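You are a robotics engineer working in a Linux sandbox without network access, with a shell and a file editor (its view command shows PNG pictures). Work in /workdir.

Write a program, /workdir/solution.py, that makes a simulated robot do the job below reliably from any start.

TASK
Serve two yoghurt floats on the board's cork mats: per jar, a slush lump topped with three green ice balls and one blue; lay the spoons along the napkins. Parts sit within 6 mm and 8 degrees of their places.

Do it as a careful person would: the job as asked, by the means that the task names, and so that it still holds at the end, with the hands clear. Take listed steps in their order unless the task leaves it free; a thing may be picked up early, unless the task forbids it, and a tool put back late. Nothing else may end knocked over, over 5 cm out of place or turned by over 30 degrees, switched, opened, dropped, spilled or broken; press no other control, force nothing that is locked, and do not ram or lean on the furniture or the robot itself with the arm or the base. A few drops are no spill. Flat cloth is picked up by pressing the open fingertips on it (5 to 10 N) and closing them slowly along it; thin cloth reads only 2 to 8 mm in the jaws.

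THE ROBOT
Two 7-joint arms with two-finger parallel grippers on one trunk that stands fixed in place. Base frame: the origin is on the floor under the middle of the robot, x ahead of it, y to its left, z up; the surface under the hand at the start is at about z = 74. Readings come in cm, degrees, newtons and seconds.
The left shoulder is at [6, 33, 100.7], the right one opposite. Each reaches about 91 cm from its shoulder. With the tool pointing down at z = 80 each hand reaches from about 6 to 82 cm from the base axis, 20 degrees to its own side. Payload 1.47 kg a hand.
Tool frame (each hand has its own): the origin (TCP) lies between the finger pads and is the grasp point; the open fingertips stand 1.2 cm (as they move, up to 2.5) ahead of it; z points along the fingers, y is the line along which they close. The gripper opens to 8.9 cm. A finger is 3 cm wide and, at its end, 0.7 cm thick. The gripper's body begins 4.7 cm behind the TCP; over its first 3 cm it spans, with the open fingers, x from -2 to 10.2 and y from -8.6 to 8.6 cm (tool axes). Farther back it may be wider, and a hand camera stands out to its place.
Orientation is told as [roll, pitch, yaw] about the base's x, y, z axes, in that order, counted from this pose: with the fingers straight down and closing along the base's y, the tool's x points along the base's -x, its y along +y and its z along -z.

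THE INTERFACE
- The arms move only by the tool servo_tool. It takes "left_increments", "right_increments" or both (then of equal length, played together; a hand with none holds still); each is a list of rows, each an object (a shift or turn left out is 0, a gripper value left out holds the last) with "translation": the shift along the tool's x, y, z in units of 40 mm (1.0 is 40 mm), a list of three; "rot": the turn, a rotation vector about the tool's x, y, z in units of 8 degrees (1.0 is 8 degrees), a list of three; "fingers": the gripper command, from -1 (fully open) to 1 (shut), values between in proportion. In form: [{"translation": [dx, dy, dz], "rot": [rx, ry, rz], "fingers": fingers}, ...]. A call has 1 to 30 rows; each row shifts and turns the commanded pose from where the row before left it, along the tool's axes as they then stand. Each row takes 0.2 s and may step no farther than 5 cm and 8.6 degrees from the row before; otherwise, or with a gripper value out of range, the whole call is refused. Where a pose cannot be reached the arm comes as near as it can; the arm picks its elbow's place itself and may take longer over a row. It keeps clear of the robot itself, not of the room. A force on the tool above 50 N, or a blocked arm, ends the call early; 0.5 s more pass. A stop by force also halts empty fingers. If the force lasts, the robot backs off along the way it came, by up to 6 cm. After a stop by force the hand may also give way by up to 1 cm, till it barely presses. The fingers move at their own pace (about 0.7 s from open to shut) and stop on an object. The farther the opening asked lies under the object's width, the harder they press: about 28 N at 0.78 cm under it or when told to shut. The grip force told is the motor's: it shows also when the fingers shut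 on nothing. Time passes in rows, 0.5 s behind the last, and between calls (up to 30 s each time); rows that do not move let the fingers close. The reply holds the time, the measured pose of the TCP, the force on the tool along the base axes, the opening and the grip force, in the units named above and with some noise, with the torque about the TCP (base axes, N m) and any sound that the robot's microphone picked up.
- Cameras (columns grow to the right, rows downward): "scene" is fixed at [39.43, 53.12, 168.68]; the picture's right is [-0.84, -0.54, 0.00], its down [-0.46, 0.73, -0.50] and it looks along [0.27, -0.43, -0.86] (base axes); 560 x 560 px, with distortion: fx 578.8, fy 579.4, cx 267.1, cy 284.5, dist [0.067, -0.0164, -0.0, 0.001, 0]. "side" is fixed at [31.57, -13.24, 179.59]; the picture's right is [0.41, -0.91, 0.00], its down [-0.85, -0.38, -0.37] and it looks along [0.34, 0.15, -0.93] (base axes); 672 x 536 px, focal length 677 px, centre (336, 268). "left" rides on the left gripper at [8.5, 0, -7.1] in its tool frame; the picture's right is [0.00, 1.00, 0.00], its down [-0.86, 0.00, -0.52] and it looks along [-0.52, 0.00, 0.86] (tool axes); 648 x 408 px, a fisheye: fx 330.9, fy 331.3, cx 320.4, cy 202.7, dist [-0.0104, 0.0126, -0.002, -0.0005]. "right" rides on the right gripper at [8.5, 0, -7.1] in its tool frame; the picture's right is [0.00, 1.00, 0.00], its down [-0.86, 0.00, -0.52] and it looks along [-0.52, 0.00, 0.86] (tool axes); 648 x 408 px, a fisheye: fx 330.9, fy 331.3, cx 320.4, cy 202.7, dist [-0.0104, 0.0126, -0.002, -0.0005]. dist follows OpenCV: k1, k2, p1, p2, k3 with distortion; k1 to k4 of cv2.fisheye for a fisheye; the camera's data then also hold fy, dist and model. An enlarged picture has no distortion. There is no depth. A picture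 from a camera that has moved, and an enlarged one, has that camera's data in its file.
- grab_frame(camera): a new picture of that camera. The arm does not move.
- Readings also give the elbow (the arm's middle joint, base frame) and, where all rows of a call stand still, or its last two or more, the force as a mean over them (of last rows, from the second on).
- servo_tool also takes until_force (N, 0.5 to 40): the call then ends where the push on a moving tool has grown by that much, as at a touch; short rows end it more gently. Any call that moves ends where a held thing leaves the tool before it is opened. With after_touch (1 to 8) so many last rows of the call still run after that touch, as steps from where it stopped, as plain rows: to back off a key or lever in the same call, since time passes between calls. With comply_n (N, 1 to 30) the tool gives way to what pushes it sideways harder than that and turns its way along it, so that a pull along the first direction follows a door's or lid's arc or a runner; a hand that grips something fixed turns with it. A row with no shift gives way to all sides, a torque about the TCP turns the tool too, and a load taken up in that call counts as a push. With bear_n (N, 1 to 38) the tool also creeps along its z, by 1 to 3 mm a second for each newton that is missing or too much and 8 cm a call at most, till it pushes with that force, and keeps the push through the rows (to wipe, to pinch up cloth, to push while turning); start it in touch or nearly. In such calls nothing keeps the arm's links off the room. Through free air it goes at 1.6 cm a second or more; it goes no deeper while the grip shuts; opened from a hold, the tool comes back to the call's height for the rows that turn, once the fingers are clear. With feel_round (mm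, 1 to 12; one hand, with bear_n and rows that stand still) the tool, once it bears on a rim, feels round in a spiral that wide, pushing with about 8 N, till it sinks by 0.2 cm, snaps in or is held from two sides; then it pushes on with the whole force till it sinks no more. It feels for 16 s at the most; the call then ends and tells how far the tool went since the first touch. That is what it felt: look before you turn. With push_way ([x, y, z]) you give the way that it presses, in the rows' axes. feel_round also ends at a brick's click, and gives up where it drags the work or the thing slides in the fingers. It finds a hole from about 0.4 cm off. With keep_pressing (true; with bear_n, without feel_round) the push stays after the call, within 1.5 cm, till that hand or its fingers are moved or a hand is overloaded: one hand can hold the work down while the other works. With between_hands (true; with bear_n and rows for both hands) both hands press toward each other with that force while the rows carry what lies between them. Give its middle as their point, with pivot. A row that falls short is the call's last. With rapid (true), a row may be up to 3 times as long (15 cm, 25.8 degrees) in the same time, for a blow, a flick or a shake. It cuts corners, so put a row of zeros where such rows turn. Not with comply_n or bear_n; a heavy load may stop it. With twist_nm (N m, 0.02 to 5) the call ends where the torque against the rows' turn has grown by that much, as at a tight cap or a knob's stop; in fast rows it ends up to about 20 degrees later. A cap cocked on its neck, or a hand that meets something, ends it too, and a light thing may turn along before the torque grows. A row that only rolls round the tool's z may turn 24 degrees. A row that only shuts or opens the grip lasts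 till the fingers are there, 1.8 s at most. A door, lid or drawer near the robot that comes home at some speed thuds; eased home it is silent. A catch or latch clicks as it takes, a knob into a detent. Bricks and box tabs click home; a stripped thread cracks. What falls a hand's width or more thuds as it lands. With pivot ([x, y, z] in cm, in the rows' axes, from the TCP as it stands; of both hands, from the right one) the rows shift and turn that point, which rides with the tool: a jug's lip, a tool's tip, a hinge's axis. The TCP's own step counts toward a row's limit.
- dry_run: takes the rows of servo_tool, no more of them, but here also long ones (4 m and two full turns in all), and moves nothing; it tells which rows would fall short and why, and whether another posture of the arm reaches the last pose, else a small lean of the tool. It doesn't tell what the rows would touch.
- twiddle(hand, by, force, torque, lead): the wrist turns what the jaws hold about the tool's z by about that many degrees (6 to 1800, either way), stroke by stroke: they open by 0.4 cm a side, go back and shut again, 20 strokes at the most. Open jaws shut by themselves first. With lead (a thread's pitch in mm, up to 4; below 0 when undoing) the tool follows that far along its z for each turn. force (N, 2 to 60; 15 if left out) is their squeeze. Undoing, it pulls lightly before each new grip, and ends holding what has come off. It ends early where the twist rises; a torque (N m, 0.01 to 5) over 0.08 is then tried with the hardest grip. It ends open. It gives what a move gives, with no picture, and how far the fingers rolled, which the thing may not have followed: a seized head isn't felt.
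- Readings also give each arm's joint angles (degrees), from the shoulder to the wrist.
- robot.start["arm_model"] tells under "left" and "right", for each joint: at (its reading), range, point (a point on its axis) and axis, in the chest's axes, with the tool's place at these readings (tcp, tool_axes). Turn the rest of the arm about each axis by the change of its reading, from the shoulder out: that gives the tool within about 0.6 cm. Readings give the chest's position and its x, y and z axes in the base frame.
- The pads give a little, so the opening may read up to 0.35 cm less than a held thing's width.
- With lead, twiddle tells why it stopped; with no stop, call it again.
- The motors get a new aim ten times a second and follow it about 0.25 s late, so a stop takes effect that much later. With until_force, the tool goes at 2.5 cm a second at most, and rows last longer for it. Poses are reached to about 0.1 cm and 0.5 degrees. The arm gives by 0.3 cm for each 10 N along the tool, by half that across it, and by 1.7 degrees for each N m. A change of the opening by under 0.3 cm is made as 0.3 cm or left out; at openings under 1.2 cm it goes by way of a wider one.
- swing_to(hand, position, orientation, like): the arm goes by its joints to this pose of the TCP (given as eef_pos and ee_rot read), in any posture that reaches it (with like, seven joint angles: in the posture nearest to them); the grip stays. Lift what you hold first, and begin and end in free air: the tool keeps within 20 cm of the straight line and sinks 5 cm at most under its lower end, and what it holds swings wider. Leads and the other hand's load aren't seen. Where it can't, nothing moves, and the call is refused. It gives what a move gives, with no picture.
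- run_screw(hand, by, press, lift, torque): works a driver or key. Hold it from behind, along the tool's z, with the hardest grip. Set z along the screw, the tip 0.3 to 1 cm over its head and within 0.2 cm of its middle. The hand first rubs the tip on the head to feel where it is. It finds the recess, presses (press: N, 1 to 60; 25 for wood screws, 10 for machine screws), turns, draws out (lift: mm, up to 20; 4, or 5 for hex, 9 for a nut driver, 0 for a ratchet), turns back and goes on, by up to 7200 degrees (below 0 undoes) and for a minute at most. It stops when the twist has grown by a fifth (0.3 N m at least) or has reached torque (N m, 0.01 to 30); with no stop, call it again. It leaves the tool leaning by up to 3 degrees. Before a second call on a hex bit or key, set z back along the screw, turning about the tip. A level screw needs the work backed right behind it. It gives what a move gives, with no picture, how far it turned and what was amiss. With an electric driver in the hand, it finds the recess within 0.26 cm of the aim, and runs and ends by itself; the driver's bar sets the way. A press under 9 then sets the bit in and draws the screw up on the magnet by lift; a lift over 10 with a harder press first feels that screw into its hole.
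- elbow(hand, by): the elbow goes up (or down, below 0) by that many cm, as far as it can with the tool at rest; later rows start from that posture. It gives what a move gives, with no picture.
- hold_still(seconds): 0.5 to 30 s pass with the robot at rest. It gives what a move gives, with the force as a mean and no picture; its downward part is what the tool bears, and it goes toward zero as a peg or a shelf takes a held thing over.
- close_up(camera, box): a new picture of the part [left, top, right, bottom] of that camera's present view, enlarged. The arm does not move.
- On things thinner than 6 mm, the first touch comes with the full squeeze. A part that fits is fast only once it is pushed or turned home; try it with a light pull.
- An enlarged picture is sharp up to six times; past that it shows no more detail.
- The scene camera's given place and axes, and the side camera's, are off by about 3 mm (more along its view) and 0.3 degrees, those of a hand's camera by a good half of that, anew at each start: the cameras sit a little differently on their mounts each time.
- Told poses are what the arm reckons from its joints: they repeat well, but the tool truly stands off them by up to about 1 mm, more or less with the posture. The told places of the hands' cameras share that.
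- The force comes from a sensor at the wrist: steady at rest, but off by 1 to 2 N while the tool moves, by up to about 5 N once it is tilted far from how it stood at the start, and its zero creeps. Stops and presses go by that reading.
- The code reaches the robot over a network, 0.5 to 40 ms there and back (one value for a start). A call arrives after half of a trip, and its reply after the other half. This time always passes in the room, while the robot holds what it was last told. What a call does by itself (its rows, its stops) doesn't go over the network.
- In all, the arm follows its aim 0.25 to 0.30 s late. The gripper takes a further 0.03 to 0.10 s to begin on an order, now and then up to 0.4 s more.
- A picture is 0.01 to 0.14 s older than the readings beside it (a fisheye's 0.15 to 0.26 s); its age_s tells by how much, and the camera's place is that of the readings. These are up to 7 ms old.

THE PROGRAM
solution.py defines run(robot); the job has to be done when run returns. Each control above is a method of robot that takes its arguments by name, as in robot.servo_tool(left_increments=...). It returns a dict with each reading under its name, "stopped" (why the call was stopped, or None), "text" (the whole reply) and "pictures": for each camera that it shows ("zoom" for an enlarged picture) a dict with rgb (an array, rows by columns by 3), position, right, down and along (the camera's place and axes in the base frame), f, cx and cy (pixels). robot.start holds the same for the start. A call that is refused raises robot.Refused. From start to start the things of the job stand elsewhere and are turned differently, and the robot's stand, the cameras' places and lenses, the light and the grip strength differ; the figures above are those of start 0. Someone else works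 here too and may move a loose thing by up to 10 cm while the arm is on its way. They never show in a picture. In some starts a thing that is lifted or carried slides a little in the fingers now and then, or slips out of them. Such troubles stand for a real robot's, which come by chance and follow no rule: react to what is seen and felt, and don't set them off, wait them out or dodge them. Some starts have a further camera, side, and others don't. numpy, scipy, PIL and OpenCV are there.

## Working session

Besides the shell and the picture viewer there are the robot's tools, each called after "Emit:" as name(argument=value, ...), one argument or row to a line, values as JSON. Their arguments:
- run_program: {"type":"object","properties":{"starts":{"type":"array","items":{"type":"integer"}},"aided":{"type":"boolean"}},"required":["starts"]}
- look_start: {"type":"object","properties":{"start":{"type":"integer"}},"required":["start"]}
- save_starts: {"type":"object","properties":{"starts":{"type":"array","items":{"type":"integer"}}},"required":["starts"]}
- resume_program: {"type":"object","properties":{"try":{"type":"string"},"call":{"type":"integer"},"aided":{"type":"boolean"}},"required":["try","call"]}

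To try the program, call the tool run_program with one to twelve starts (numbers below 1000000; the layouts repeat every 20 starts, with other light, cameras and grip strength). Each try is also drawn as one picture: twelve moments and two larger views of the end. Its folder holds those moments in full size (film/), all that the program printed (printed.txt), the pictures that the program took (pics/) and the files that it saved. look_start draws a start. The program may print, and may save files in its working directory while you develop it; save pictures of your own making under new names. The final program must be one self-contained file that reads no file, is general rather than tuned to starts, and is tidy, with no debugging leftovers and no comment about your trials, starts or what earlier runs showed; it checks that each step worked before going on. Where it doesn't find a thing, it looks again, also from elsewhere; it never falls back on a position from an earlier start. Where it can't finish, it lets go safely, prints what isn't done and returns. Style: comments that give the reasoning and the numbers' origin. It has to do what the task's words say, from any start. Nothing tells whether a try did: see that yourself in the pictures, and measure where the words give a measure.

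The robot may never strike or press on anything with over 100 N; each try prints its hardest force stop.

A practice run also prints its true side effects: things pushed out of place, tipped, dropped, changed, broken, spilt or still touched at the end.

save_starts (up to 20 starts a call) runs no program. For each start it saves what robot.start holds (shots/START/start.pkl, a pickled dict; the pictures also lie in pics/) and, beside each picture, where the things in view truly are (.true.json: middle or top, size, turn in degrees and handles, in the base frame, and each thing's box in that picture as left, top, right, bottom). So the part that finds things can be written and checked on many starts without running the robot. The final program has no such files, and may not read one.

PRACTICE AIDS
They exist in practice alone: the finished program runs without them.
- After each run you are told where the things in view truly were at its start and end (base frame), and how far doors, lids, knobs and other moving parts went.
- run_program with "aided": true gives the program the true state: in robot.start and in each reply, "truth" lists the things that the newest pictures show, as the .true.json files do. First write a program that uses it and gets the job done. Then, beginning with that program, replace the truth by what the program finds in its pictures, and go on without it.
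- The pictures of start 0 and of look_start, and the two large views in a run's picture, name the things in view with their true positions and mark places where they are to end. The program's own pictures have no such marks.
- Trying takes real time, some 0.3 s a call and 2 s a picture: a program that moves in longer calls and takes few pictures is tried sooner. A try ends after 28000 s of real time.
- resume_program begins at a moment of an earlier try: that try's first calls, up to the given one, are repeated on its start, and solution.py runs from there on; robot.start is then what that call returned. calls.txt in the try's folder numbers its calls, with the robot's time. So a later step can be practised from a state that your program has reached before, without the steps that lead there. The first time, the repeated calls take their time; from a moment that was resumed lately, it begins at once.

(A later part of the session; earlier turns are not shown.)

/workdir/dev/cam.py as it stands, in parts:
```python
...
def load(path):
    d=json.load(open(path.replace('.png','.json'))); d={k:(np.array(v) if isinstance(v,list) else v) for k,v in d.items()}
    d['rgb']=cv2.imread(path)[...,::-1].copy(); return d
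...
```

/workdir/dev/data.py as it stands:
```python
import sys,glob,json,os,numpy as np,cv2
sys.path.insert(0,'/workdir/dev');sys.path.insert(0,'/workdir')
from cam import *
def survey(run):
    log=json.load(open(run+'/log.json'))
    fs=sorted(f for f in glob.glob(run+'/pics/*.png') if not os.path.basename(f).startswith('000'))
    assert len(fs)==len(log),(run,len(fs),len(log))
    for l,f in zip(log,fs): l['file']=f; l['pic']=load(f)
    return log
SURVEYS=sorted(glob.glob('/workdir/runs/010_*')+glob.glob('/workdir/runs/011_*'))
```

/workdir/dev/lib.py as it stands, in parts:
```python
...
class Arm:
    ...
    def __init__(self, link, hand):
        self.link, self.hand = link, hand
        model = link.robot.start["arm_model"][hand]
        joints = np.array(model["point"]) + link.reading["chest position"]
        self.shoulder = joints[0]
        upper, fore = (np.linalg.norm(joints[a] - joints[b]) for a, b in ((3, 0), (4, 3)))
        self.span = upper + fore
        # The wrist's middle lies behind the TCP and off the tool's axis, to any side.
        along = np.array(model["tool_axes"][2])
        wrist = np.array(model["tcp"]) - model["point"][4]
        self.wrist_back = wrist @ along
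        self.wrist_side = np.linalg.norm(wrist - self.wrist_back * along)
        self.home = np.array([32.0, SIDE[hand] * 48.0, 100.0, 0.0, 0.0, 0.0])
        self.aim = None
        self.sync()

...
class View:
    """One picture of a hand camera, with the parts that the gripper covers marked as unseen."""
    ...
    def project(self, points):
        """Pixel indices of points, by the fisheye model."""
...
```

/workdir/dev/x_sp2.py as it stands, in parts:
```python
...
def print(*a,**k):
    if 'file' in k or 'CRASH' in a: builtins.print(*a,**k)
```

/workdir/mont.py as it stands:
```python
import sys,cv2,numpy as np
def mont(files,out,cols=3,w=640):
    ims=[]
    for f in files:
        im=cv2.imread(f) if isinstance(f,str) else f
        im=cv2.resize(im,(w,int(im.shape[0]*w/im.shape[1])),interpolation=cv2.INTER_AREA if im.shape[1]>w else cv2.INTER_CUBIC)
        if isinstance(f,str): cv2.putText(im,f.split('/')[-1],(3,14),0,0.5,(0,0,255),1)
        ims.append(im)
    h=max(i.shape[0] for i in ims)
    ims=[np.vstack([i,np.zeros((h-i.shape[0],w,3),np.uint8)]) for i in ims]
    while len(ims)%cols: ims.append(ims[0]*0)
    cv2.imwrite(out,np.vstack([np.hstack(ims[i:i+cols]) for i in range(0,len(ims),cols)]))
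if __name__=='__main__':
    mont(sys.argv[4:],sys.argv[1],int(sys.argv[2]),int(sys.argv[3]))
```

Emit:
run_program(
  starts=[2000,2001,2002,2003,2004,2005,2006,2007,2008,2009],
)

```text
start 2000: the program ran to its end; ended at 1031 s after 667 calls; force stops 0; side effects: none; picture: runs/061_start2000/film.png
truly, at the start (base frame, cm): serving board middle [72.7, 3.4, 74.9], turned 95.0 degrees; glass jar middle [70.4, 43.0, 78.6], turned -114.0 degrees; slush lump middle [56.8, 40.8, 75.7], turned -79.0 degrees; float spoon middle [76.9, -18.6, 76.1], turned -97.0 degrees; green ice ball middle [54.2, 3.0, 75.2], turned 37.0 degrees; green ice ball middle [52.5, -37.7, 75.2], turned 174.0 degrees; green ice ball middle [57.3, -3.5, 75.2], turned 18.0 degrees; blue ice ball middle [52.1, -6.5, 75.2], turned -139.0 degrees; glass jar middle [55.7, 18.6, 78.6], turned -150.0 degrees; slush lump middle [58.3, 33.0, 75.7], turned -79.0 degrees; float spoon middle [76.2, -23.8, 76.1], turned -97.0 degrees; green ice ball middle [59.5, 7.4, 75.2], turned 148.0 degrees; green ice ball middle [59.8, -10.2, 75.2], turned 175.0 degrees; green ice ball middle [66.6, -39.6, 75.2], turned -160.0 degrees; blue ice ball middle [40.4, -5.1, 75.2], turned -157.0 degrees; slush dish middle [57.6, 36.9, 74.4], turned -79.0 degrees
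truly, at the end (base frame, cm): serving board middle [72.7, 3.4, 74.9], turned 95.0 degrees; glass jar middle [72.3, 8.4, 79.8], turned -144.0 degrees; slush lump middle [73.6, -7.4, 79.9], turned -78.0 degrees; float spoon middle [71.2, 16.3, 76.2], turned 95.0 degrees; green ice ball middle [71.0, 7.0, 82.4], turned 52.0 degrees; green ice ball middle [72.1, -6.3, 82.4], turned -171.0 degrees; green ice ball middle [72.4, -9.0, 82.4], turned -8.0 degrees; blue ice ball middle [74.8, -6.2, 82.4], turned -153.0 degrees; glass jar middle [73.7, -7.4, 79.8], turned -180.0 degrees; slush lump middle [72.1, 8.4, 79.9], turned -88.0 degrees; float spoon middle [72.8, 0.4, 76.2], turned 96.0 degrees; green ice ball middle [70.7, 9.5, 82.4], turned 148.0 degrees; green ice ball middle [73.6, 7.0, 82.4], turned -154.0 degrees; green ice ball middle [75.1, -8.8, 82.4], turned -151.0 degrees; blue ice ball middle [73.2, 9.6, 82.4], turned -126.0 degrees; slush dish middle [57.6, 36.9, 74.4], turned -79.0 degrees
Both floats are served.

start 2001: the program ran to its end; ended at 946 s after 635 calls; force stops 0; side effects: none; picture: runs/061_start2001/film.png
truly, at the start (base frame, cm): serving board middle [55.6, 6.2, 74.9], turned -85.0 degrees; glass jar middle [70.2, 34.4, 78.6], turned 3.0 degrees; slush lump middle [52.7, 38.7, 75.7], turned -94.0 degrees; float spoon middle [80.7, -15.7, 76.1], turned -92.0 degrees; green ice ball middle [64.8, -33.3, 75.2], turned -31.0 degrees; green ice ball middle [71.1, -4.5, 75.2], turned -13.0 degrees; green ice ball middle [67.4, -25.3, 75.2], turned 138.0 degrees; blue ice ball middle [42.5, -10.8, 75.2], turned 172.0 degrees; glass jar middle [72.3, 20.5, 78.6], turned 60.0 degrees; slush lump middle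 [52.1, 30.7, 75.7], turned -94.0 degrees; float spoon middle [80.5, -20.9, 76.1], turned -92.0 degrees; green ice ball middle [70.4, 4.5, 75.2], turned -37.0 degrees; green ice ball middle [69.7, -11.7, 75.2], turned 26.0 degrees; green ice ball middle [70.1, -16.8, 75.2], turned -82.0 degrees; blue ice ball middle [77.5, -35.0, 75.2], turned -4.0 degrees; slush dish middle [52.4, 34.7, 74.4], turned -94.0 degrees
truly, at the end (base frame, cm): serving board middle [55.6, 6.2, 74.9], turned -85.0 degrees; glass jar middle [54.7, 17.1, 79.8], turned -12.0 degrees; slush lump middle [54.6, 17.3, 79.9], turned -141.0 degrees; float spoon middle [57.0, -6.8, 76.2], turned -85.0 degrees; green ice ball middle [55.8, 18.4, 82.4], turned 9.0 degrees; green ice ball middle [54.8, 2.4, 82.4], turned -8.0 degrees; green ice ball middle [56.2, 16.0, 82.4], turned -177.0 degrees; blue ice ball middle [53.8, 15.7, 82.4], turned -158.0 degrees; glass jar middle [56.1, 1.2, 79.8], turned 45.0 degrees; slush lump middle [56.1, 1.4, 79.9], turned -107.0 degrees; float spoon middle [55.4, 9.2, 76.2], turned -85.0 degrees; green ice ball middle [53.5, 18.1, 82.4], turned -21.0 degrees; green ice ball middle [57.3, 2.7, 82.4], turned -7.0 degrees; green ice ball middle [57.7, 0.1, 82.4], turned -69.0 degrees; blue ice ball middle [55.0, 0.1, 82.4], turned 27.0 degrees; slush dish middle [52.4, 34.7, 74.4], turned -94.0 degrees
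Both floats are served.

start 2002: the program ran to its end; ended at 1343 s after 959 calls; force stops 0; side effects: none; picture: runs/061_start2002/film.png
truly, at the start (base frame, cm): serving board middle [65.3, 1.7, 74.9], turned -178.0 degrees; glass jar middle [61.3, 22.7, 78.6], turned -52.0 degrees; slush lump middle [37.6, 32.0, 75.7], turned -77.0 degrees; float spoon middle [75.5, -23.3, 76.1], turned -91.0 degrees; green ice ball middle [77.5, -10.4, 75.2], turned 55.0 degrees; green ice ball middle [69.7, -9.8, 75.2], turned 2.0 degrees; green ice ball middle [45.1, -33.2, 75.2], turned 90.0 degrees; blue ice ball middle [44.3, -4.3, 75.2], turned 120.0 degrees; glass jar middle [74.4, 24.4, 78.6], turned -44.0 degrees; slush lump middle [39.4, 24.3, 75.7], turned -77.0 degrees; float spoon middle [75.3, -28.5, 76.1], turned -91.0 degrees; green ice ball middle [46.1, -8.8, 75.2], turned -169.0 degrees; green ice ball middle [39.4, 10.9, 75.2], turned 152.0 degrees; green ice ball middle [41.2, -19.3, 75.2], turned -64.0 degrees; blue ice ball middle [62.8, -11.1, 75.2], turned 61.0 degrees; slush dish middle [38.5, 28.1, 74.4], turned -77.0 degrees
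truly, at the end (base frame, cm): serving board middle [65.3, 1.7, 74.9], turned -178.0 degrees; glass jar middle [76.2, 2.2, 79.8], turned -67.0 degrees; slush lump middle [60.3, 1.5, 79.9], turned -92.0 degrees; float spoon middle [75.5, -23.3, 76.1], turned -91.0 degrees; green ice ball middle [77.5, -10.4, 75.2], turned 55.0 degrees; green ice ball middle [69.7, -9.8, 75.2], turned 2.0 degrees; green ice ball middle [45.1, -33.2, 75.2], turned 90.0 degrees; blue ice ball middle [44.3, -4.3, 75.2], turned 120.0 degrees; glass jar middle [60.3, 1.6, 79.8], turned -74.0 degrees; slush lump middle [77.0, 1.6, 80.9], turned -36.0 degrees; float spoon middle [75.3, -28.5, 76.1], turned -91.0 degrees; green ice ball middle [46.1, -8.8, 75.2], turned -169.0 degrees; green ice ball middle [39.4, 10.9, 75.2], turned 152.0 degrees; green ice ball middle [41.2, -19.3, 75.2], turned -64.0 degrees; blue ice ball middle [62.8, -11.1, 75.2], turned 61.0 degrees; slush dish middle [38.5, 28.1, 74.4], turned -77.0 degrees
Looking again: the lump in jar 1 does not lie flat.
Looking again: the lump in jar 1 does not lie flat.
Looking again: the lump in jar 1 does not lie flat.
Looking again: the lump in jar 1 does not lie flat.
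Looking again: the lump in jar 1 does not lie flat.
Looking again: the lump in jar 1 does not lie flat.
Looking again: the lump in jar 1 does not lie flat.
Looking again: the lump in jar 1 does not lie flat.
Looking again: the lump in jar 1 does not lie flat.
Looking again: the lump in jar 1 does not lie flat.
Looking again: the lump in jar 1 does not lie flat.
Looking again: the lump in jar 1 does not lie flat.
Looking again: the lump in jar 1 does not lie flat.
Looking again: the board is not in view.
Looking again: the lump in jar 1 does not lie flat.
Looking again: the lump in jar 1 does not lie flat.
Not done: lump in jar 1, green ball in jar 1, green ball in jar 1, green ball in jar 1, blue ball in jar 1, green ball in jar 2, green ball in jar 2, green ball in jar 2, blue ball in jar 2, spoon 1, spoon 2

start 2003: the program ran to its end; ended at 1238 s after 809 calls; force stops 0; side effects: none; picture: runs/061_start2003/film.png
truly, at the start (base frame, cm): serving board middle [59.8, 4.4, 74.9], turned -92.0 degrees; glass jar middle [60.1, 30.2, 78.6], turned -101.0 degrees; slush lump middle [43.6, 30.7, 75.7], turned -95.0 degrees; float spoon middle [73.1, -20.2, 76.1], turned -104.0 degrees; green ice ball middle [41.2, -13.8, 75.2], turned -170.0 degrees; green ice ball middle [34.8, -18.7, 75.2], turned -136.0 degrees; green ice ball middle [83.4, -5.8, 75.2], turned 91.0 degrees; blue ice ball middle [40.3, -36.3, 75.2], turned 58.0 degrees; glass jar middle [76.8, 26.4, 78.6], turned -22.0 degrees; slush lump middle [42.9, 22.7, 75.7], turned -95.0 degrees; float spoon middle [71.8, -25.2, 76.1], turned -104.0 degrees; green ice ball middle [70.5, -4.4, 75.2], turned -51.0 degrees; green ice ball middle [42.2, 7.1, 75.2], turned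 115.0 degrees; green ice ball middle [73.2, 14.6, 75.2], turned -105.0 degrees; blue ice ball middle [75.6, -7.7, 75.2], turned -71.0 degrees; ice ball mould middle [55.5, -24.0, 74.4], turned -90.0 degrees
truly, at the end (base frame, cm): serving board middle [59.8, 4.4, 74.9], turned -92.0 degrees; glass jar middle [60.1, 15.4, 79.8], turned -115.0 degrees; slush lump middle [59.9, -0.5, 79.9], turned -132.0 degrees; float spoon middle [60.1, 7.5, 76.2], turned -92.0 degrees; green ice ball middle [58.9, 16.8, 82.4], turned -125.0 degrees; green ice ball middle [61.4, 16.6, 82.4], turned -92.0 degrees; green ice ball middle [58.4, 0.7, 82.4], turned 106.0 degrees; blue ice ball middle [58.7, 14.4, 82.4], turned 105.0 degrees; glass jar middle [59.7, -0.5, 79.8], turned -52.0 degrees; slush lump middle [60.3, 15.6, 79.9], turned -72.0 degrees; float spoon middle [59.6, -8.5, 76.2], turned -91.0 degrees; green ice ball middle [61.1, -1.8, 82.4], turned -8.0 degrees; green ice ball middle [61.1, 14.0, 82.4], turned 129.0 degrees; green ice ball middle [61.1, 0.6, 82.4], turned -120.0 degrees; blue ice ball middle [58.7, -1.7, 82.4], turned -56.0 degrees; slush dish middle [43.2, 26.7, 74.4], turned -95.0 degrees
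Looking again: the green is not where it was.
Both floats are served.

start 2004: the program ran to its end; ended at 1030 s after 706 calls; force stops 0; side effects: none; picture: runs/061_start2004/film.png
truly, at the start (base frame, cm): serving board middle [62.7, -0.4, 74.9], turned -3.0 degrees; glass jar middle [83.6, 37.1, 78.6], turned -130.0 degrees; slush lump middle [66.5, 35.9, 75.7], turned -98.0 degrees; float spoon middle [75.3, -20.5, 76.1], turned -87.0 degrees; green ice ball middle [54.3, -11.9, 75.2], turned 166.0 degrees; green ice ball middle [78.0, -11.7, 75.2], turned 133.0 degrees; green ice ball middle [55.8, -41.9, 75.2], turned 132.0 degrees; blue ice ball middle [47.7, -31.1, 75.2], turned 34.0 degrees; glass jar middle [78.9, 17.9, 78.6], turned -110.0 degrees; slush lump middle [65.4, 28.0, 75.7], turned -98.0 degrees; float spoon middle [75.6, -25.7, 76.1], turned -87.0 degrees; green ice ball middle [43.6, -22.3, 75.2], turned -130.0 degrees; green ice ball middle [40.4, -11.9, 75.2], turned -21.0 degrees; green ice ball middle [83.5, -33.4, 75.2], turned -52.0 degrees; blue ice ball middle [49.3, -25.2, 75.2], turned 14.0 degrees; ice ball mould middle [60.5, -24.0, 74.4], turned -90.0 degrees
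truly, at the end (base frame, cm): serving board middle [62.7, -0.4, 74.9], turned -3.0 degrees; glass jar middle [67.7, -0.6, 79.8], turned -161.0 degrees; slush lump middle [51.6, 0.2, 79.9], turned -156.0 degrees; float spoon middle [75.7, -0.9, 76.2], turned -3.0 degrees; green ice ball middle [50.3, 1.5, 82.4], turned 180.0 degrees; green ice ball middle [66.1, -1.8, 82.4], turned 80.0 degrees; green ice ball middle [66.4, 0.8, 82.4], turned 179.0 degrees; blue ice ball middle [52.8, -1.2, 82.4], turned 65.0 degrees; glass jar middle [51.6, 0.1, 79.8], turned -125.0 degrees; slush lump middle [67.6, -0.6, 79.9], turned -88.0 degrees; float spoon middle [59.7, -0.1, 76.2], turned -2.0 degrees; green ice ball middle [52.9, 1.1, 82.4], turned -98.0 degrees; green ice ball middle [50.4, -1.1, 82.4], turned -22.0 degrees; green ice ball middle [69.0, 0.7, 82.4], turned -21.0 degrees; blue ice ball middle [68.7, -1.7, 82.4], turned 29.0 degrees
Both floats are served.

start 2005: the program ran to its end; ended at 1002 s after 683 calls; force stops 0; side effects: none; picture: runs/061_start2005/film.png
truly, at the start (base frame, cm): serving board middle [58.0, 5.0, 74.9], turned -90.0 degrees; glass jar middle [76.2, 30.7, 78.6], turned 118.0 degrees; slush lump middle [51.0, 37.1, 75.7], turned -96.0 degrees; float spoon middle [73.9, -23.3, 76.1], turned -95.0 degrees; green ice ball middle [70.8, 2.6, 75.2], turned 158.0 degrees; green ice ball middle [78.9, -33.7, 75.2], turned 3.0 degrees; green ice ball middle [45.5, -1.5, 75.2], turned -21.0 degrees; blue ice ball middle [58.3, -38.3, 75.2], turned -29.0 degrees; glass jar middle [45.3, 9.3, 78.6], turned -179.0 degrees; slush lump middle [50.3, 29.2, 75.7], turned -96.0 degrees; float spoon middle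 [73.5, -28.4, 76.1], turned -95.0 degrees; green ice ball middle [42.6, -30.6, 75.2], turned -173.0 degrees; green ice ball middle [36.1, -21.4, 75.2], turned 99.0 degrees; green ice ball middle [42.1, -11.4, 75.2], turned -114.0 degrees; blue ice ball middle [35.7, -27.1, 75.2], turned -95.0 degrees; slush dish middle [50.7, 33.1, 74.4], turned -96.0 degrees
truly, at the end (base frame, cm): serving board middle [58.0, 5.0, 74.9], turned -90.0 degrees; glass jar middle [58.0, 0.0, 79.8], turned 88.0 degrees; slush lump middle [58.1, 16.0, 79.9], turned -139.0 degrees; float spoon middle [58.1, 8.0, 76.2], turned -90.0 degrees; green ice ball middle [59.3, -1.3, 82.4], turned 156.0 degrees; green ice ball middle [56.7, 1.4, 82.4], turned 102.0 degrees; green ice ball middle [59.4, 14.7, 82.4], turned 10.0 degrees; blue ice ball middle [56.9, -1.1, 82.4], turned 1.0 degrees; glass jar middle [58.0, 15.9, 79.8], turned -164.0 degrees; slush lump middle [58.0, 0.1, 79.9], turned -134.0 degrees; float spoon middle [58.1, -8.0, 76.2], turned -90.0 degrees; green ice ball middle [59.3, 1.2, 82.4], turned -141.0 degrees; green ice ball middle [59.4, 17.4, 82.4], turned 142.0 degrees; green ice ball middle [56.8, 17.4, 82.4], turned -79.0 degrees; blue ice ball middle [57.0, 14.8, 82.4], turned -50.0 degrees; slush dish middle [50.7, 33.1, 74.4], turned -96.0 degrees
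Both floats are served.

start 2006: the program ran to its end; ended at 943 s after 636 calls; force stops 0; side effects: none; picture: runs/061_start2006/film.png
truly, at the start (base frame, cm): serving board middle [43.5, 2.9, 74.9], turned 10.0 degrees; glass jar middle [57.3, 42.0, 78.6], turned -148.0 degrees; slush lump middle [58.8, 28.7, 75.7], turned -54.0 degrees; float spoon middle [70.8, -23.1, 76.1], turned -81.0 degrees; green ice ball middle [66.9, -8.2, 75.2], turned -153.0 degrees; green ice ball middle [51.1, -11.8, 75.2], turned 31.0 degrees; green ice ball middle [33.7, -27.9, 75.2], turned -101.0 degrees; blue ice ball middle [48.9, -42.2, 75.2], turned 130.0 degrees; glass jar middle [75.9, 15.7, 78.6], turned 85.0 degrees; slush lump middle [63.5, 22.2, 75.7], turned -54.0 degrees; float spoon middle [71.7, -28.2, 76.1], turned -81.0 degrees; green ice ball middle [44.5, -21.5, 75.2], turned -67.0 degrees; green ice ball middle [51.4, -31.1, 75.7], turned -2.0 degrees; green ice ball middle [73.7, -14.5, 75.2], turned -89.0 degrees; blue ice ball middle [61.1, -46.7, 75.2], turned -144.0 degrees; ice ball mould middle [53.7, -28.8, 74.4], turned -86.0 degrees
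truly, at the end (base frame, cm): serving board middle [43.5, 2.9, 74.9], turned 10.0 degrees; glass jar middle [32.7, 0.9, 79.8], turned 152.0 degrees; slush lump middle [48.3, 3.9, 79.9], turned -119.0 degrees; float spoon middle [40.5, 2.6, 76.2], turned 11.0 degrees; green ice ball middle [46.8, 4.9, 82.4], turned -123.0 degrees; green ice ball middle [31.0, 2.0, 82.4], turned 32.0 degrees; green ice ball middle [33.6, 2.4, 82.4], turned -90.0 degrees; blue ice ball middle [49.8, 2.9, 82.4], turned -170.0 degrees; glass jar middle [48.4, 3.8, 79.8], turned 71.0 degrees; slush lump middle [32.8, 1.0, 79.9], turned -95.0 degrees; float spoon middle [56.2, 5.5, 76.2], turned 10.0 degrees; green ice ball middle [31.5, -0.6, 82.4], turned -45.0 degrees; green ice ball middle [47.4, 2.4, 82.4], turned 42.0 degrees; green ice ball middle [49.4, 5.4, 82.4], turned -67.0 degrees; blue ice ball middle [34.1, -0.1, 82.4], turned -84.0 degrees; ice ball mould middle [53.7, -28.8, 74.4], turned -86.0 degrees
Both floats are served.

start 2007: the program ran to its end; ended at 934 s after 624 calls; force stops 0; side effects: none; picture: runs/061_start2007/film.png
truly, at the start (base frame, cm): serving board middle [58.0, 10.0, 74.9], turned -90.0 degrees; glass jar middle [75.1, 45.6, 78.6], turned 17.0 degrees; slush lump middle [52.0, 44.0, 75.7], turned -80.0 degrees; float spoon middle [73.7, -20.1, 76.1], turned -98.0 degrees; green ice ball middle [47.2, -3.9, 75.2], turned -84.0 degrees; green ice ball middle [47.2, 19.7, 75.2], turned 46.0 degrees; green ice ball middle [42.7, -33.6, 75.2], turned -124.0 degrees; blue ice ball middle [44.6, -11.0, 75.2], turned -85.0 degrees; glass jar middle [72.2, 11.3, 78.6], turned -56.0 degrees; slush lump middle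 [53.4, 36.1, 75.7], turned -80.0 degrees; float spoon middle [73.0, -25.2, 76.1], turned -98.0 degrees; green ice ball middle [76.0, 2.3, 75.2], turned -157.0 degrees; green ice ball middle [44.6, -28.4, 75.2], turned 172.0 degrees; green ice ball middle [63.9, -34.3, 75.2], turned -8.0 degrees; blue ice ball middle [70.5, -1.0, 75.2], turned 173.0 degrees; ice ball mould middle [55.5, -19.0, 74.4], turned -90.0 degrees
truly, at the end (base frame, cm): serving board middle [58.0, 10.0, 74.9], turned -90.0 degrees; glass jar middle [58.0, 5.0, 79.8], turned -28.0 degrees; slush lump middle [58.1, 20.9, 79.9], turned -130.0 degrees; float spoon middle [58.1, 13.1, 76.2], turned -90.0 degrees; green ice ball middle [59.4, 22.4, 82.4], turned -82.0 degrees; green ice ball middle [59.2, 19.8, 82.4], turned 61.0 degrees; green ice ball middle [59.5, 3.7, 82.4], turned -92.0 degrees; blue ice ball middle [56.9, 19.8, 82.4], turned -55.0 degrees; glass jar middle [58.1, 21.0, 79.8], turned -56.0 degrees; slush lump middle [58.0, 5.0, 79.9], turned -110.0 degrees; float spoon middle [58.2, -2.9, 76.2], turned -90.0 degrees; green ice ball middle [56.8, 6.5, 82.4], turned -148.0 degrees; green ice ball middle [59.3, 6.2, 82.4], turned 170.0 degrees; green ice ball middle [56.9, 22.3, 82.4], turned 45.0 degrees; blue ice ball middle [56.7, 3.9, 82.4], turned 173.0 degrees; slush dish middle [52.7, 40.0, 74.4], turned -80.0 degrees
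Both floats are served.

start 2008: the program ran to its end; ended at 1173 s after 755 calls; force stops 0; side effects: none; picture: runs/061_start2008/film.png
truly, at the start (base frame, cm): serving board middle [58.0, -5.0, 74.9], turned -90.0 degrees; glass jar middle [69.2, 38.9, 78.6], turned -95.0 degrees; slush lump middle [55.0, 31.1, 75.7], turned -117.0 degrees; float spoon middle [70.1, -30.6, 76.1], turned -86.0 degrees; green ice ball middle [72.7, -43.7, 75.2], turned 72.0 degrees; green ice ball middle [34.9, -34.6, 75.2], turned -172.0 degrees; green ice ball middle [37.7, -3.8, 75.2], turned 130.0 degrees; blue ice ball middle [77.3, -8.9, 75.2], turned 167.0 degrees; glass jar middle [72.9, 11.5, 78.6], turned 125.0 degrees; slush lump middle [51.4, 23.9, 75.7], turned -117.0 degrees; float spoon middle [70.5, -35.7, 76.1], turned -86.0 degrees; green ice ball middle [45.3, -9.9, 75.2], turned -115.0 degrees; green ice ball middle [42.5, -34.1, 75.2], turned 149.0 degrees; green ice ball middle [43.9, -26.4, 75.2], turned 55.0 degrees; blue ice ball middle [73.2, -15.2, 75.2], turned 142.0 degrees; ice ball mould middle [55.5, -34.0, 74.4], turned -90.0 degrees
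truly, at the end (base frame, cm): serving board middle [58.0, -5.0, 74.9], turned -90.0 degrees; glass jar middle [58.0, 6.0, 79.8], turned -125.0 degrees; slush lump middle [58.0, 6.0, 79.9], turned -161.0 degrees; float spoon middle [58.2, -1.9, 76.2], turned -90.0 degrees; green ice ball middle [59.2, -11.2, 82.4], turned 100.0 degrees; green ice ball middle [56.7, -8.6, 82.4], turned -150.0 degrees; green ice ball middle [59.4, 4.7, 82.4], turned 139.0 degrees; blue ice ball middle [56.7, -11.3, 82.4], turned -179.0 degrees; glass jar middle [58.0, -10.0, 79.8], turned 94.0 degrees; slush lump middle [58.0, -10.0, 79.9], turned -143.0 degrees; float spoon middle [58.1, -18.0, 76.2], turned -90.0 degrees; green ice ball middle [59.4, 7.4, 82.4], turned -99.0 degrees; green ice ball middle [56.7, 7.2, 82.4], turned -168.0 degrees; green ice ball middle [59.3, -8.7, 82.4], turned 71.0 degrees; blue ice ball middle [56.7, 4.7, 82.4], turned 158.0 degrees; ice ball mould middle [55.5, -34.0, 74.4], turned -90.0 degrees
Both floats are served.

start 2009: the program ran to its end; ended at 1157 s after 796 calls; force stops 0; side effects: none; picture: runs/061_start2009/film.png
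truly, at the start (base frame, cm): serving board middle [61.5, -1.6, 74.9], turned -97.0 degrees; glass jar middle [82.7, 17.2, 78.6], turned 86.0 degrees; slush lump middle [56.2, 30.4, 75.7], turned -125.0 degrees; float spoon middle [71.4, -26.4, 76.1], turned -87.0 degrees; green ice ball middle [39.4, -9.7, 75.2], turned -155.0 degrees; green ice ball middle [50.0, -44.8, 75.2], turned -50.0 degrees; green ice ball middle [31.0, -21.4, 75.2], turned 159.0 degrees; blue ice ball middle [49.7, 7.0, 75.2], turned -97.0 degrees; glass jar middle [84.1, 31.7, 78.6], turned 138.0 degrees; slush lump middle [51.7, 23.9, 75.7], turned -125.0 degrees; float spoon middle [71.6, -31.6, 76.1], turned -87.0 degrees; green ice ball middle [44.7, -18.5, 75.2], turned -91.0 degrees; green ice ball middle [76.0, -19.0, 75.2], turned 168.0 degrees; green ice ball middle [59.7, -43.2, 75.2], turned -35.0 degrees; blue ice ball middle [45.7, -34.8, 75.2], turned -89.0 degrees; ice ball mould middle [55.5, -29.0, 74.4], turned -90.0 degrees
truly, at the end (base frame, cm): serving board middle [61.5, -1.6, 74.9], turned -97.0 degrees; glass jar middle [60.9, -6.7, 79.8], turned 71.0 degrees; slush lump middle [62.8, 9.5, 79.9], turned -153.0 degrees; float spoon middle [62.0, 1.6, 76.2], turned -96.0 degrees; green ice ball middle [61.7, 10.6, 82.4], turned -118.0 degrees; green ice ball middle [62.4, -5.1, 81.8], turned -26.0 degrees; green ice ball middle [64.3, 10.5, 82.4], turned -156.0 degrees; blue ice ball middle [61.6, 8.1, 82.4], turned -97.0 degrees; glass jar middle [62.8, 9.2, 79.8], turned 108.0 degrees; slush lump middle [60.2, -7.1, 79.9], turned 89.0 degrees; float spoon middle [60.1, -14.5, 76.2], turned -96.0 degrees; green ice ball middle [64.2, 7.8, 82.4], turned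 -72.0 degrees; green ice ball middle [59.8, -5.3, 82.4], turned 172.0 degrees; green ice ball middle [61.9, -8.1, 82.4], turned 10.0 degrees; blue ice ball middle [59.5, -7.8, 82.4], turned -60.0 degrees; ice ball mould middle [55.5, -29.0, 74.4], turned -90.0 degrees
Both floats are served.
```

```bash
cd /workdir && ls runs/061_start2002/pics | wc -l; ls runs/061_start2002/ runs/061_start2002/film; ls runs/061_start2002/pics | sed -n 1,12p; head -c 1500 runs/061_start2002/calls.txt; cat dev/d2.py dev/show.py
```

```text
504
runs/061_start2002/:
calls.txt
film
film.png
pics
printed.txt
solution.py

runs/061_start2002/film:
00_0s.png
01_48s.png
02_98s.png
03_140s.png
04_203s.png
05_319s.png
06_443s.png
07_678s.png
08_797s.png
09_941s.png
10_1163s.png
11_1343s.png
000_left.json
000_left.png
000_right.json
000_right.png
000_scene.json
000_scene.png
000_side.json
000_side.png
011_left.json
011_left.png
013_right.json
013_right.png
1 0.8 s servo_tool
2 1.9 s servo_tool
3 2.7 s servo_tool
4 3.8 s servo_tool
5 9.6 s servo_tool
6 11.4 s swing_to
7 17.4 s servo_tool
8 18.4 s hold_still
9 18.4 s grab_frame
10 19.4 s hold_still
11 19.5 s grab_frame
12 21.8 s servo_tool
13 22.9 s hold_still
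14 22.9 s grab_frame
15 23.9 s hold_still
16 23.9 s grab_frame
17 26.3 s servo_tool
18 27.3 s hold_still
19 27.3 s grab_frame
20 29.7 s servo_tool
21 30.7 s hold_still
22 30.7 s grab_frame
23 33.1 s servo_tool
24 34.1 s hold_still
25 34.1 s grab_frame
26 36.5 s servo_tool
27 37.5 s hold_still
28 37.5 s grab_frame
29 47.8 s servo_tool
30 51.2 s servo_tool
31 52.2 s hold_still
32 52.2 s grab_frame
33 53.4 s servo_tool
34 56.4 s servo_tool
35 57.4 s hold_still
36 57.4 s grab_frame
37 58.6 s servo_tool
38 60.5 s servo_tool
39 61.6 s hold_still
40 61.6 s grab_frame
41 62.7 s servo_tool
42 67.5 s servo_tool
43 69.0 s servo_tool
44 70.1 s hold_still
45 71.0 s servo_tool
46 72.0 s servo_tool
47 72.9 s servo_tool
48 73.9 s servo_tool
49 75.0 s servo_tool
50 75.9 s servo_tool
51 76.9 s servo_tool
52 78.2 s servo_tool
53 79.1 s servo_tool
54 80.8 s servo_tool
55 81.8 s servo_tool
56 82.7 s servo_tool
57 83.8 s hold_still
58 83.8 s grab_frame
59 85.2 s servo_tool
60 86.2 s hold_still
61 87.7 s servo_tool
62 88.7 s hold_still
63 91.7 s servo_tool
64 93.0 s servo_tool
65 95.0 s servo_tool
66 96.3 s servo_tool
67 98.3 s servo_tool
68 99.3 s hold_still
69 99.3 s grab_frame
70 100.6 s servo_tool
71 103.0 s servo_tool
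72 104.0 s hold_still
7from data import *
import lib as S,time
from mont import mont
np.set_printoptions(precision=2,suppress=True,linewidth=220)
NAME={'glass jar':'jar','slush lump':'lump','green ice ball':'green','blue ice ball':'blue','float spoon':'spoon','serving board':'board'}
def getlog(run):
    run=run if run.startswith('/') else '/workdir/runs/'+run
    log=json.load(open(run+'/log.json'))
    fs=sorted(f for f in glob.glob(run+'/pics/*.png') if not os.path.basename(f).startswith('000'))
    fs.sort(key=lambda f:int(os.path.basename(f).split('_')[0]))
    if len(fs)==len(log)+1: fs=fs[1:]
    assert len(fs)==len(log),(run,len(fs),len(log))
    tun={}
    for l,f in zip(log,fs):
        l['file']=f
        if l['tuning']: tun[l['hand']]=l['tuning']
    for l in log: l['tuning']=tun.get(l['hand'])
    return log
def view(l,cal=True):
    v=S.View(load(l['file']),np.array(l['pose']),l['gap'])
    return v.calibrate(*map(np.array,l['tuning'])) if cal else v
def sweep(log,i=0):
    out=[]
    for h in S.HANDS:
        vs=[view(l,False) for l in log[i:i+8] if l['hand']==h]
        f=S.fit(vs,S.finger_outline,[0,0,0],[.5,.5,.5],[.3,.3,.3]);c=S.table_cast(vs)
        out+=[v.calibrate(f.place,c) for v in vs]
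    return out
def truths(l,kind): return [np.r_[t['centre'],t['yaw']] for t in l['truth'] or [] if NAME.get(t['name'])==kind]
def crop(v,p,r,size=300):
    c=v.project(np.array(p[:3],float));k=r*v.picture['f']/np.linalg.norm(v.eye-p[:3]);s=size/(2*k)
    M=np.array([[s,0,size/2-s*c[0]],[0,s,size/2-s*c[1]]])
    im=cv2.warpAffine(np.asarray(v.picture['rgb'])[...,::-1].copy(),M,(size,size),flags=cv2.INTER_CUBIC)
    def draw(edges,col=(0,0,255)):
        for e in edges:
            for q in v.project(e.points)[::2]: cv2.circle(im,tuple(np.rint(M@np.r_[q,1]).astype(int)),1,col,-1)
    return im,draw
"""show.py RUN:i,j,k ... : whole pictures (1-based note index) side by side"""
from d2 import *
ims=[]
for a in sys.argv[1:]:
    run,ks=a.split(':');log=getlog(run)
    for k in ks.split(','):
        l=log[int(k)-1];im=cv2.imread(l['file']);im=cv2.resize(im,(486,306))
        cv2.putText(im,f"{run[-4:]} {k} {l['by'][1][:9]}",(3,14),0,.5,(0,0,255),1);ims.append(im)
        print(run,k,l['by'][1:3],np.round(l['pose']),[(t['name'][:5],t['centre'],t['yaw'],t['tilt']) for t in l['truth'] if os.environ.get('K','spoon') in t['name']])
while len(ims)%3: ims.append(ims[0]*0)
cv2.imwrite('/tmp/a.png',np.vstack([np.hstack(ims[i:i+3]) for i in range(0,len(ims),3)]))
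```

View /workdir/runs/061_start2002/film.png

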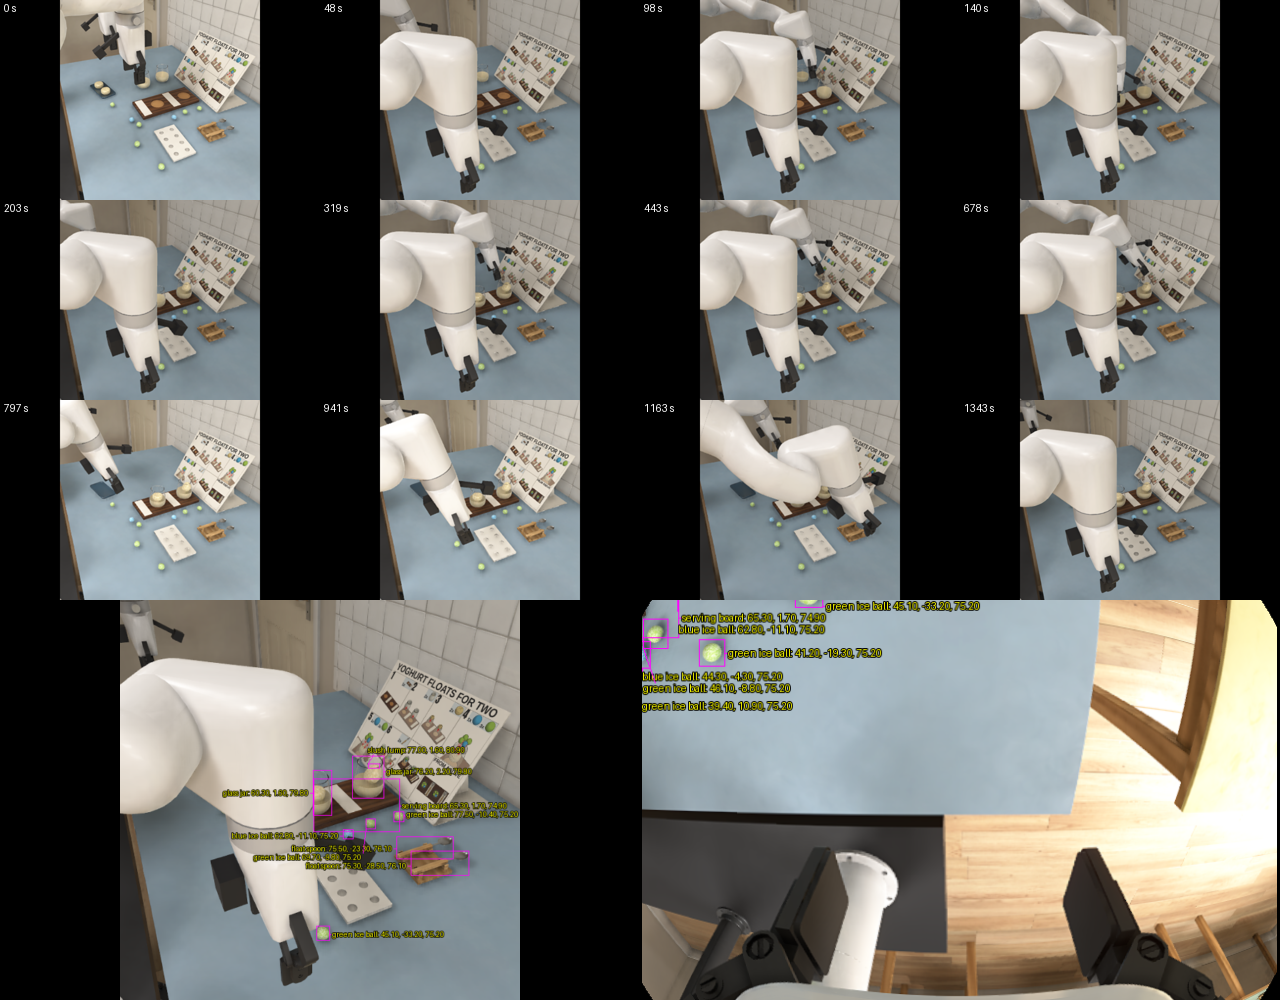

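```bash
cd /workdir && cat > dev/sheet.py <<'EOF'
"""sheet.py RUN x y z [first last] : crops about a point from every picture taken from near above it"""
from d2 import *
run=sys.argv[1];p=np.array([float(a) for a in sys.argv[2:5]]);lo,hi=[int(a) for a in sys.argv[5:7]] or (0,99999)
R=float(os.environ.get('R',4.2));SZ=int(os.environ.get('SZ',200));N=1200//SZ
ims=[]
for f in sorted(glob.glob(f'/workdir/runs/{run}/pics/*.png'),key=lambda f:int(os.path.basename(f).split('_')[0])):
    k=int(os.path.basename(f).split('_')[0])
    if not lo<=k<=hi or k==0: continue
    pic=load(f)
    if np.hypot(*(np.array(pic['position'])-p)[:2])>float(os.environ.get('D',4)): continue
    v=S.View(pic,np.zeros(6),8.8)
    g=np.stack(np.broadcast_arrays(p[0]+np.linspace(R,-R,SZ)[:,None],p[1]+np.linspace(R,-R,SZ),p[2]),-1)
    im=cv2.remap(np.asarray(pic['rgb'])[...,::-1].copy(),v.project(g),None,cv2.INTER_CUBIC)
    cv2.putText(im,str(k),(3,14),0,.5,(0,0,255),1);ims.append(im)
print(len(ims));ims=ims[:N*5]
while len(ims)%N: ims.append(ims[0]*0)
cv2.imwrite(os.environ.get('O','/tmp/a.png'),np.vstack([np.hstack(ims[i:i+N]) for i in range(0,len(ims),N)]))
EOF
cd dev && python3 sheet.py 061_start2002 76.2 2.2 82 && O=/tmp/b.png python3 sheet.py 061_start2009 60.9 -6.7 82
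```

```text
77
28
```

View /tmp/a.png

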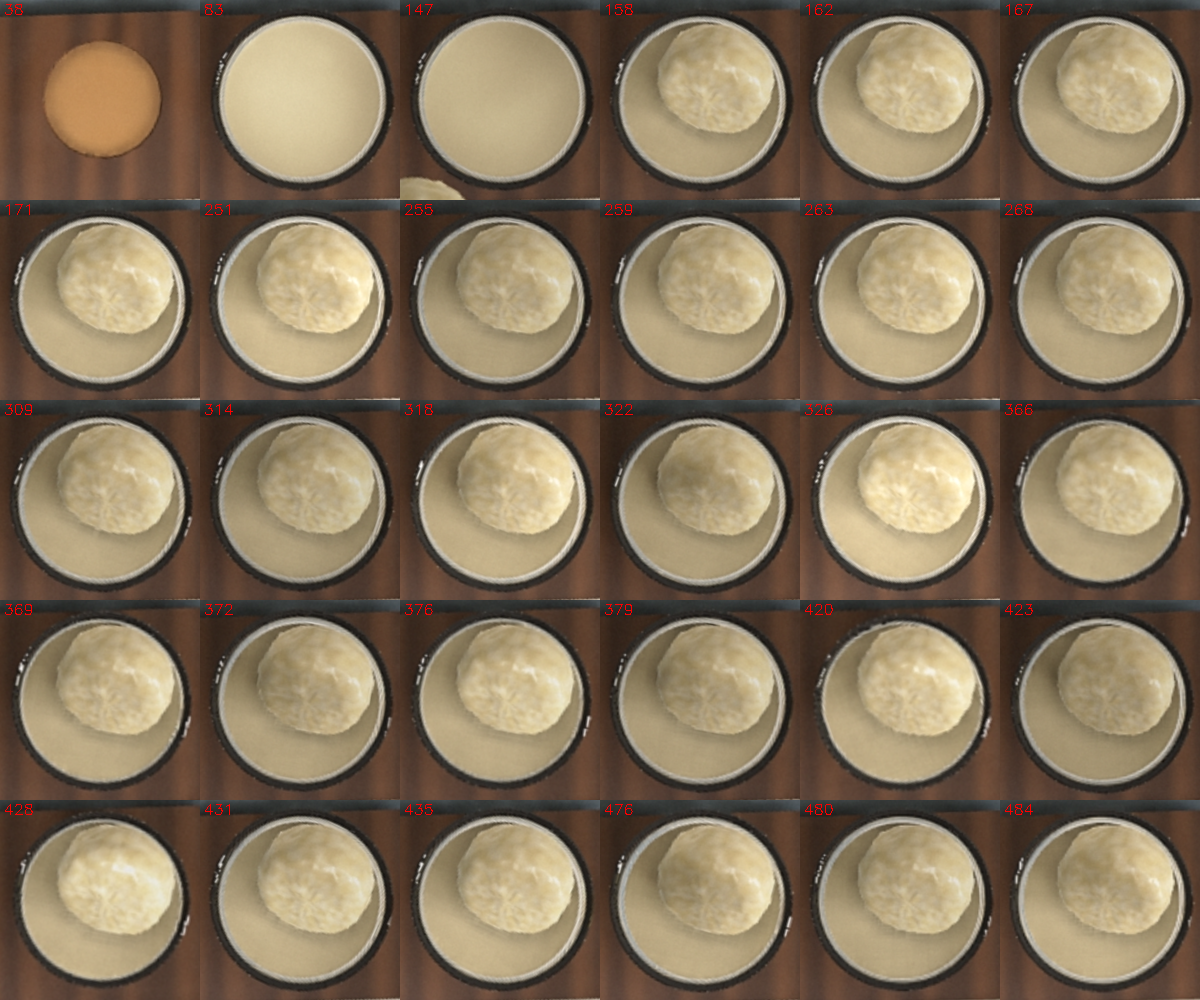

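View /tmp/b.png

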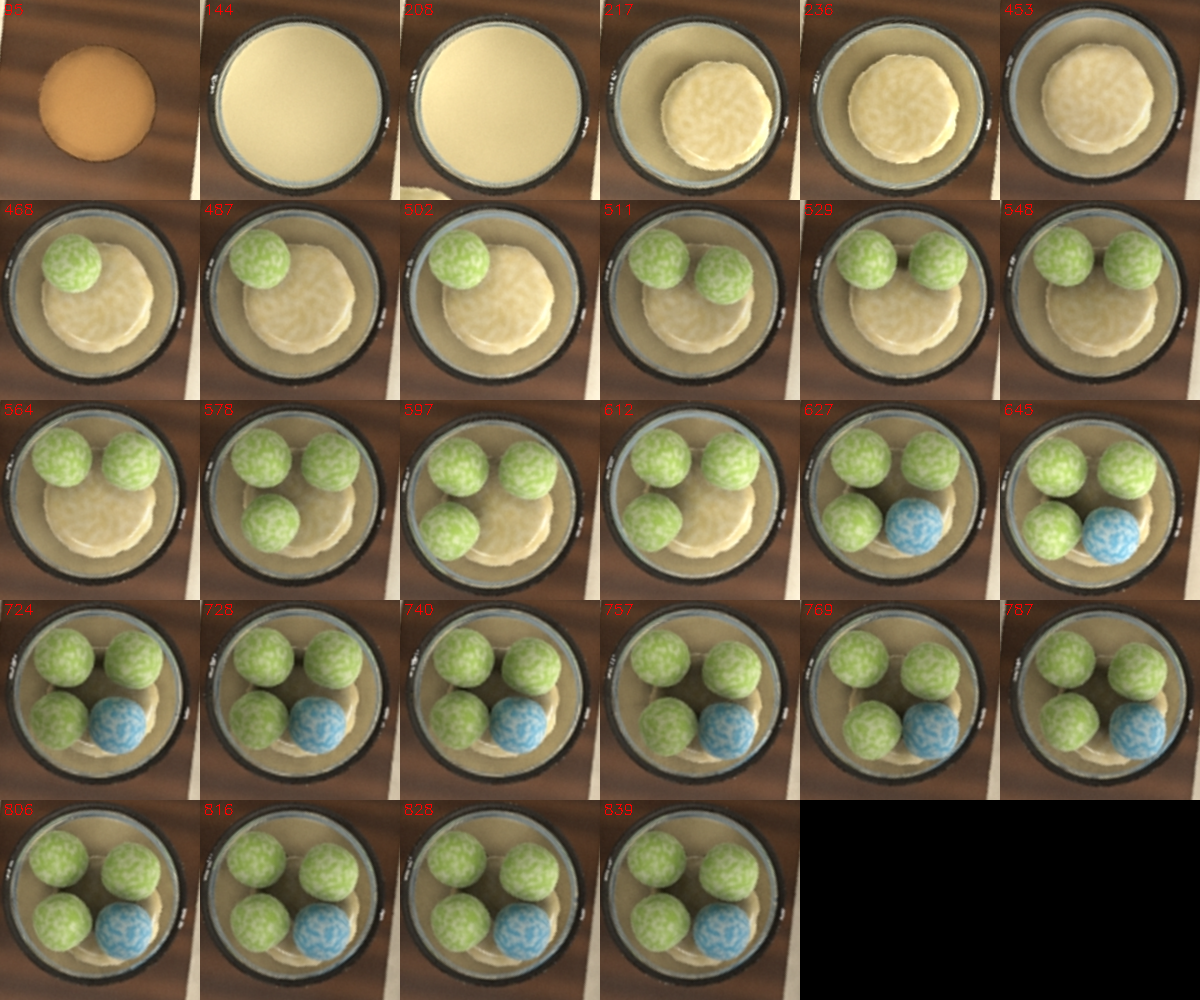

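```bash
cd /workdir && python3 - <<'EOF'
import cv2,glob,os,numpy as np
def pics(run,lo,hi):
    fs=sorted(glob.glob(f'runs/{run}/pics/*.png'),key=lambda f:int(os.path.basename(f).split('_')[0]))
    return [f for f in fs if lo<=int(os.path.basename(f).split('_')[0])<=hi]
ims=[]
for run,lo,hi in (('061_start2002',130,158),('061_start2009',190,217)):
    fs=pics(run,lo,hi)[-4:];print(fs)
    for f in fs:
        im=cv2.imread(f)[100:400,170:470].copy();cv2.putText(im,os.path.basename(f),(3,14),0,.5,(0,0,255),1);ims.append(im)
cv2.imwrite('/tmp/a.png',np.vstack([np.hstack(ims[i:i+4]) for i in range(0,8,4)]))
EOF
sed -n 105,130p runs/061_start2002/calls.txt | tr '\n' ';'; echo; sed -n 160,190p runs/061_start2009/calls.txt | tr '\n' ';'
```

```text
['runs/061_start2002/pics/134_left.png', 'runs/061_start2002/pics/138_left.png', 'runs/061_start2002/pics/147_left.png', 'runs/061_start2002/pics/158_left.png']
['runs/061_start2009/pics/195_left.png', 'runs/061_start2009/pics/199_left.png', 'runs/061_start2009/pics/208_left.png', 'runs/061_start2009/pics/217_left.png']
105 143.7 s servo_tool;106 145.1 s servo_tool;107 147.1 s servo_tool;108 148.1 s hold_still;109 148.1 s grab_frame;110 149.4 s servo_tool;111 151.7 s servo_tool;112 152.7 s hold_still;113 152.7 s grab_frame;114 154.9 s servo_tool;115 155.9 s hold_still;116 155.9 s grab_frame;117 157.2 s servo_tool;118 159.7 s servo_tool;119 161.0 s servo_tool;120 162.1 s hold_still;121 163.6 s servo_tool;122 169.2 s servo_tool;123 170.2 s hold_still;124 170.2 s grab_frame;125 171.8 s servo_tool;126 174.9 s servo_tool;127 176.0 s hold_still;128 176.8 s servo_tool;129 177.8 s hold_still;130 179.4 s servo_tool;
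```

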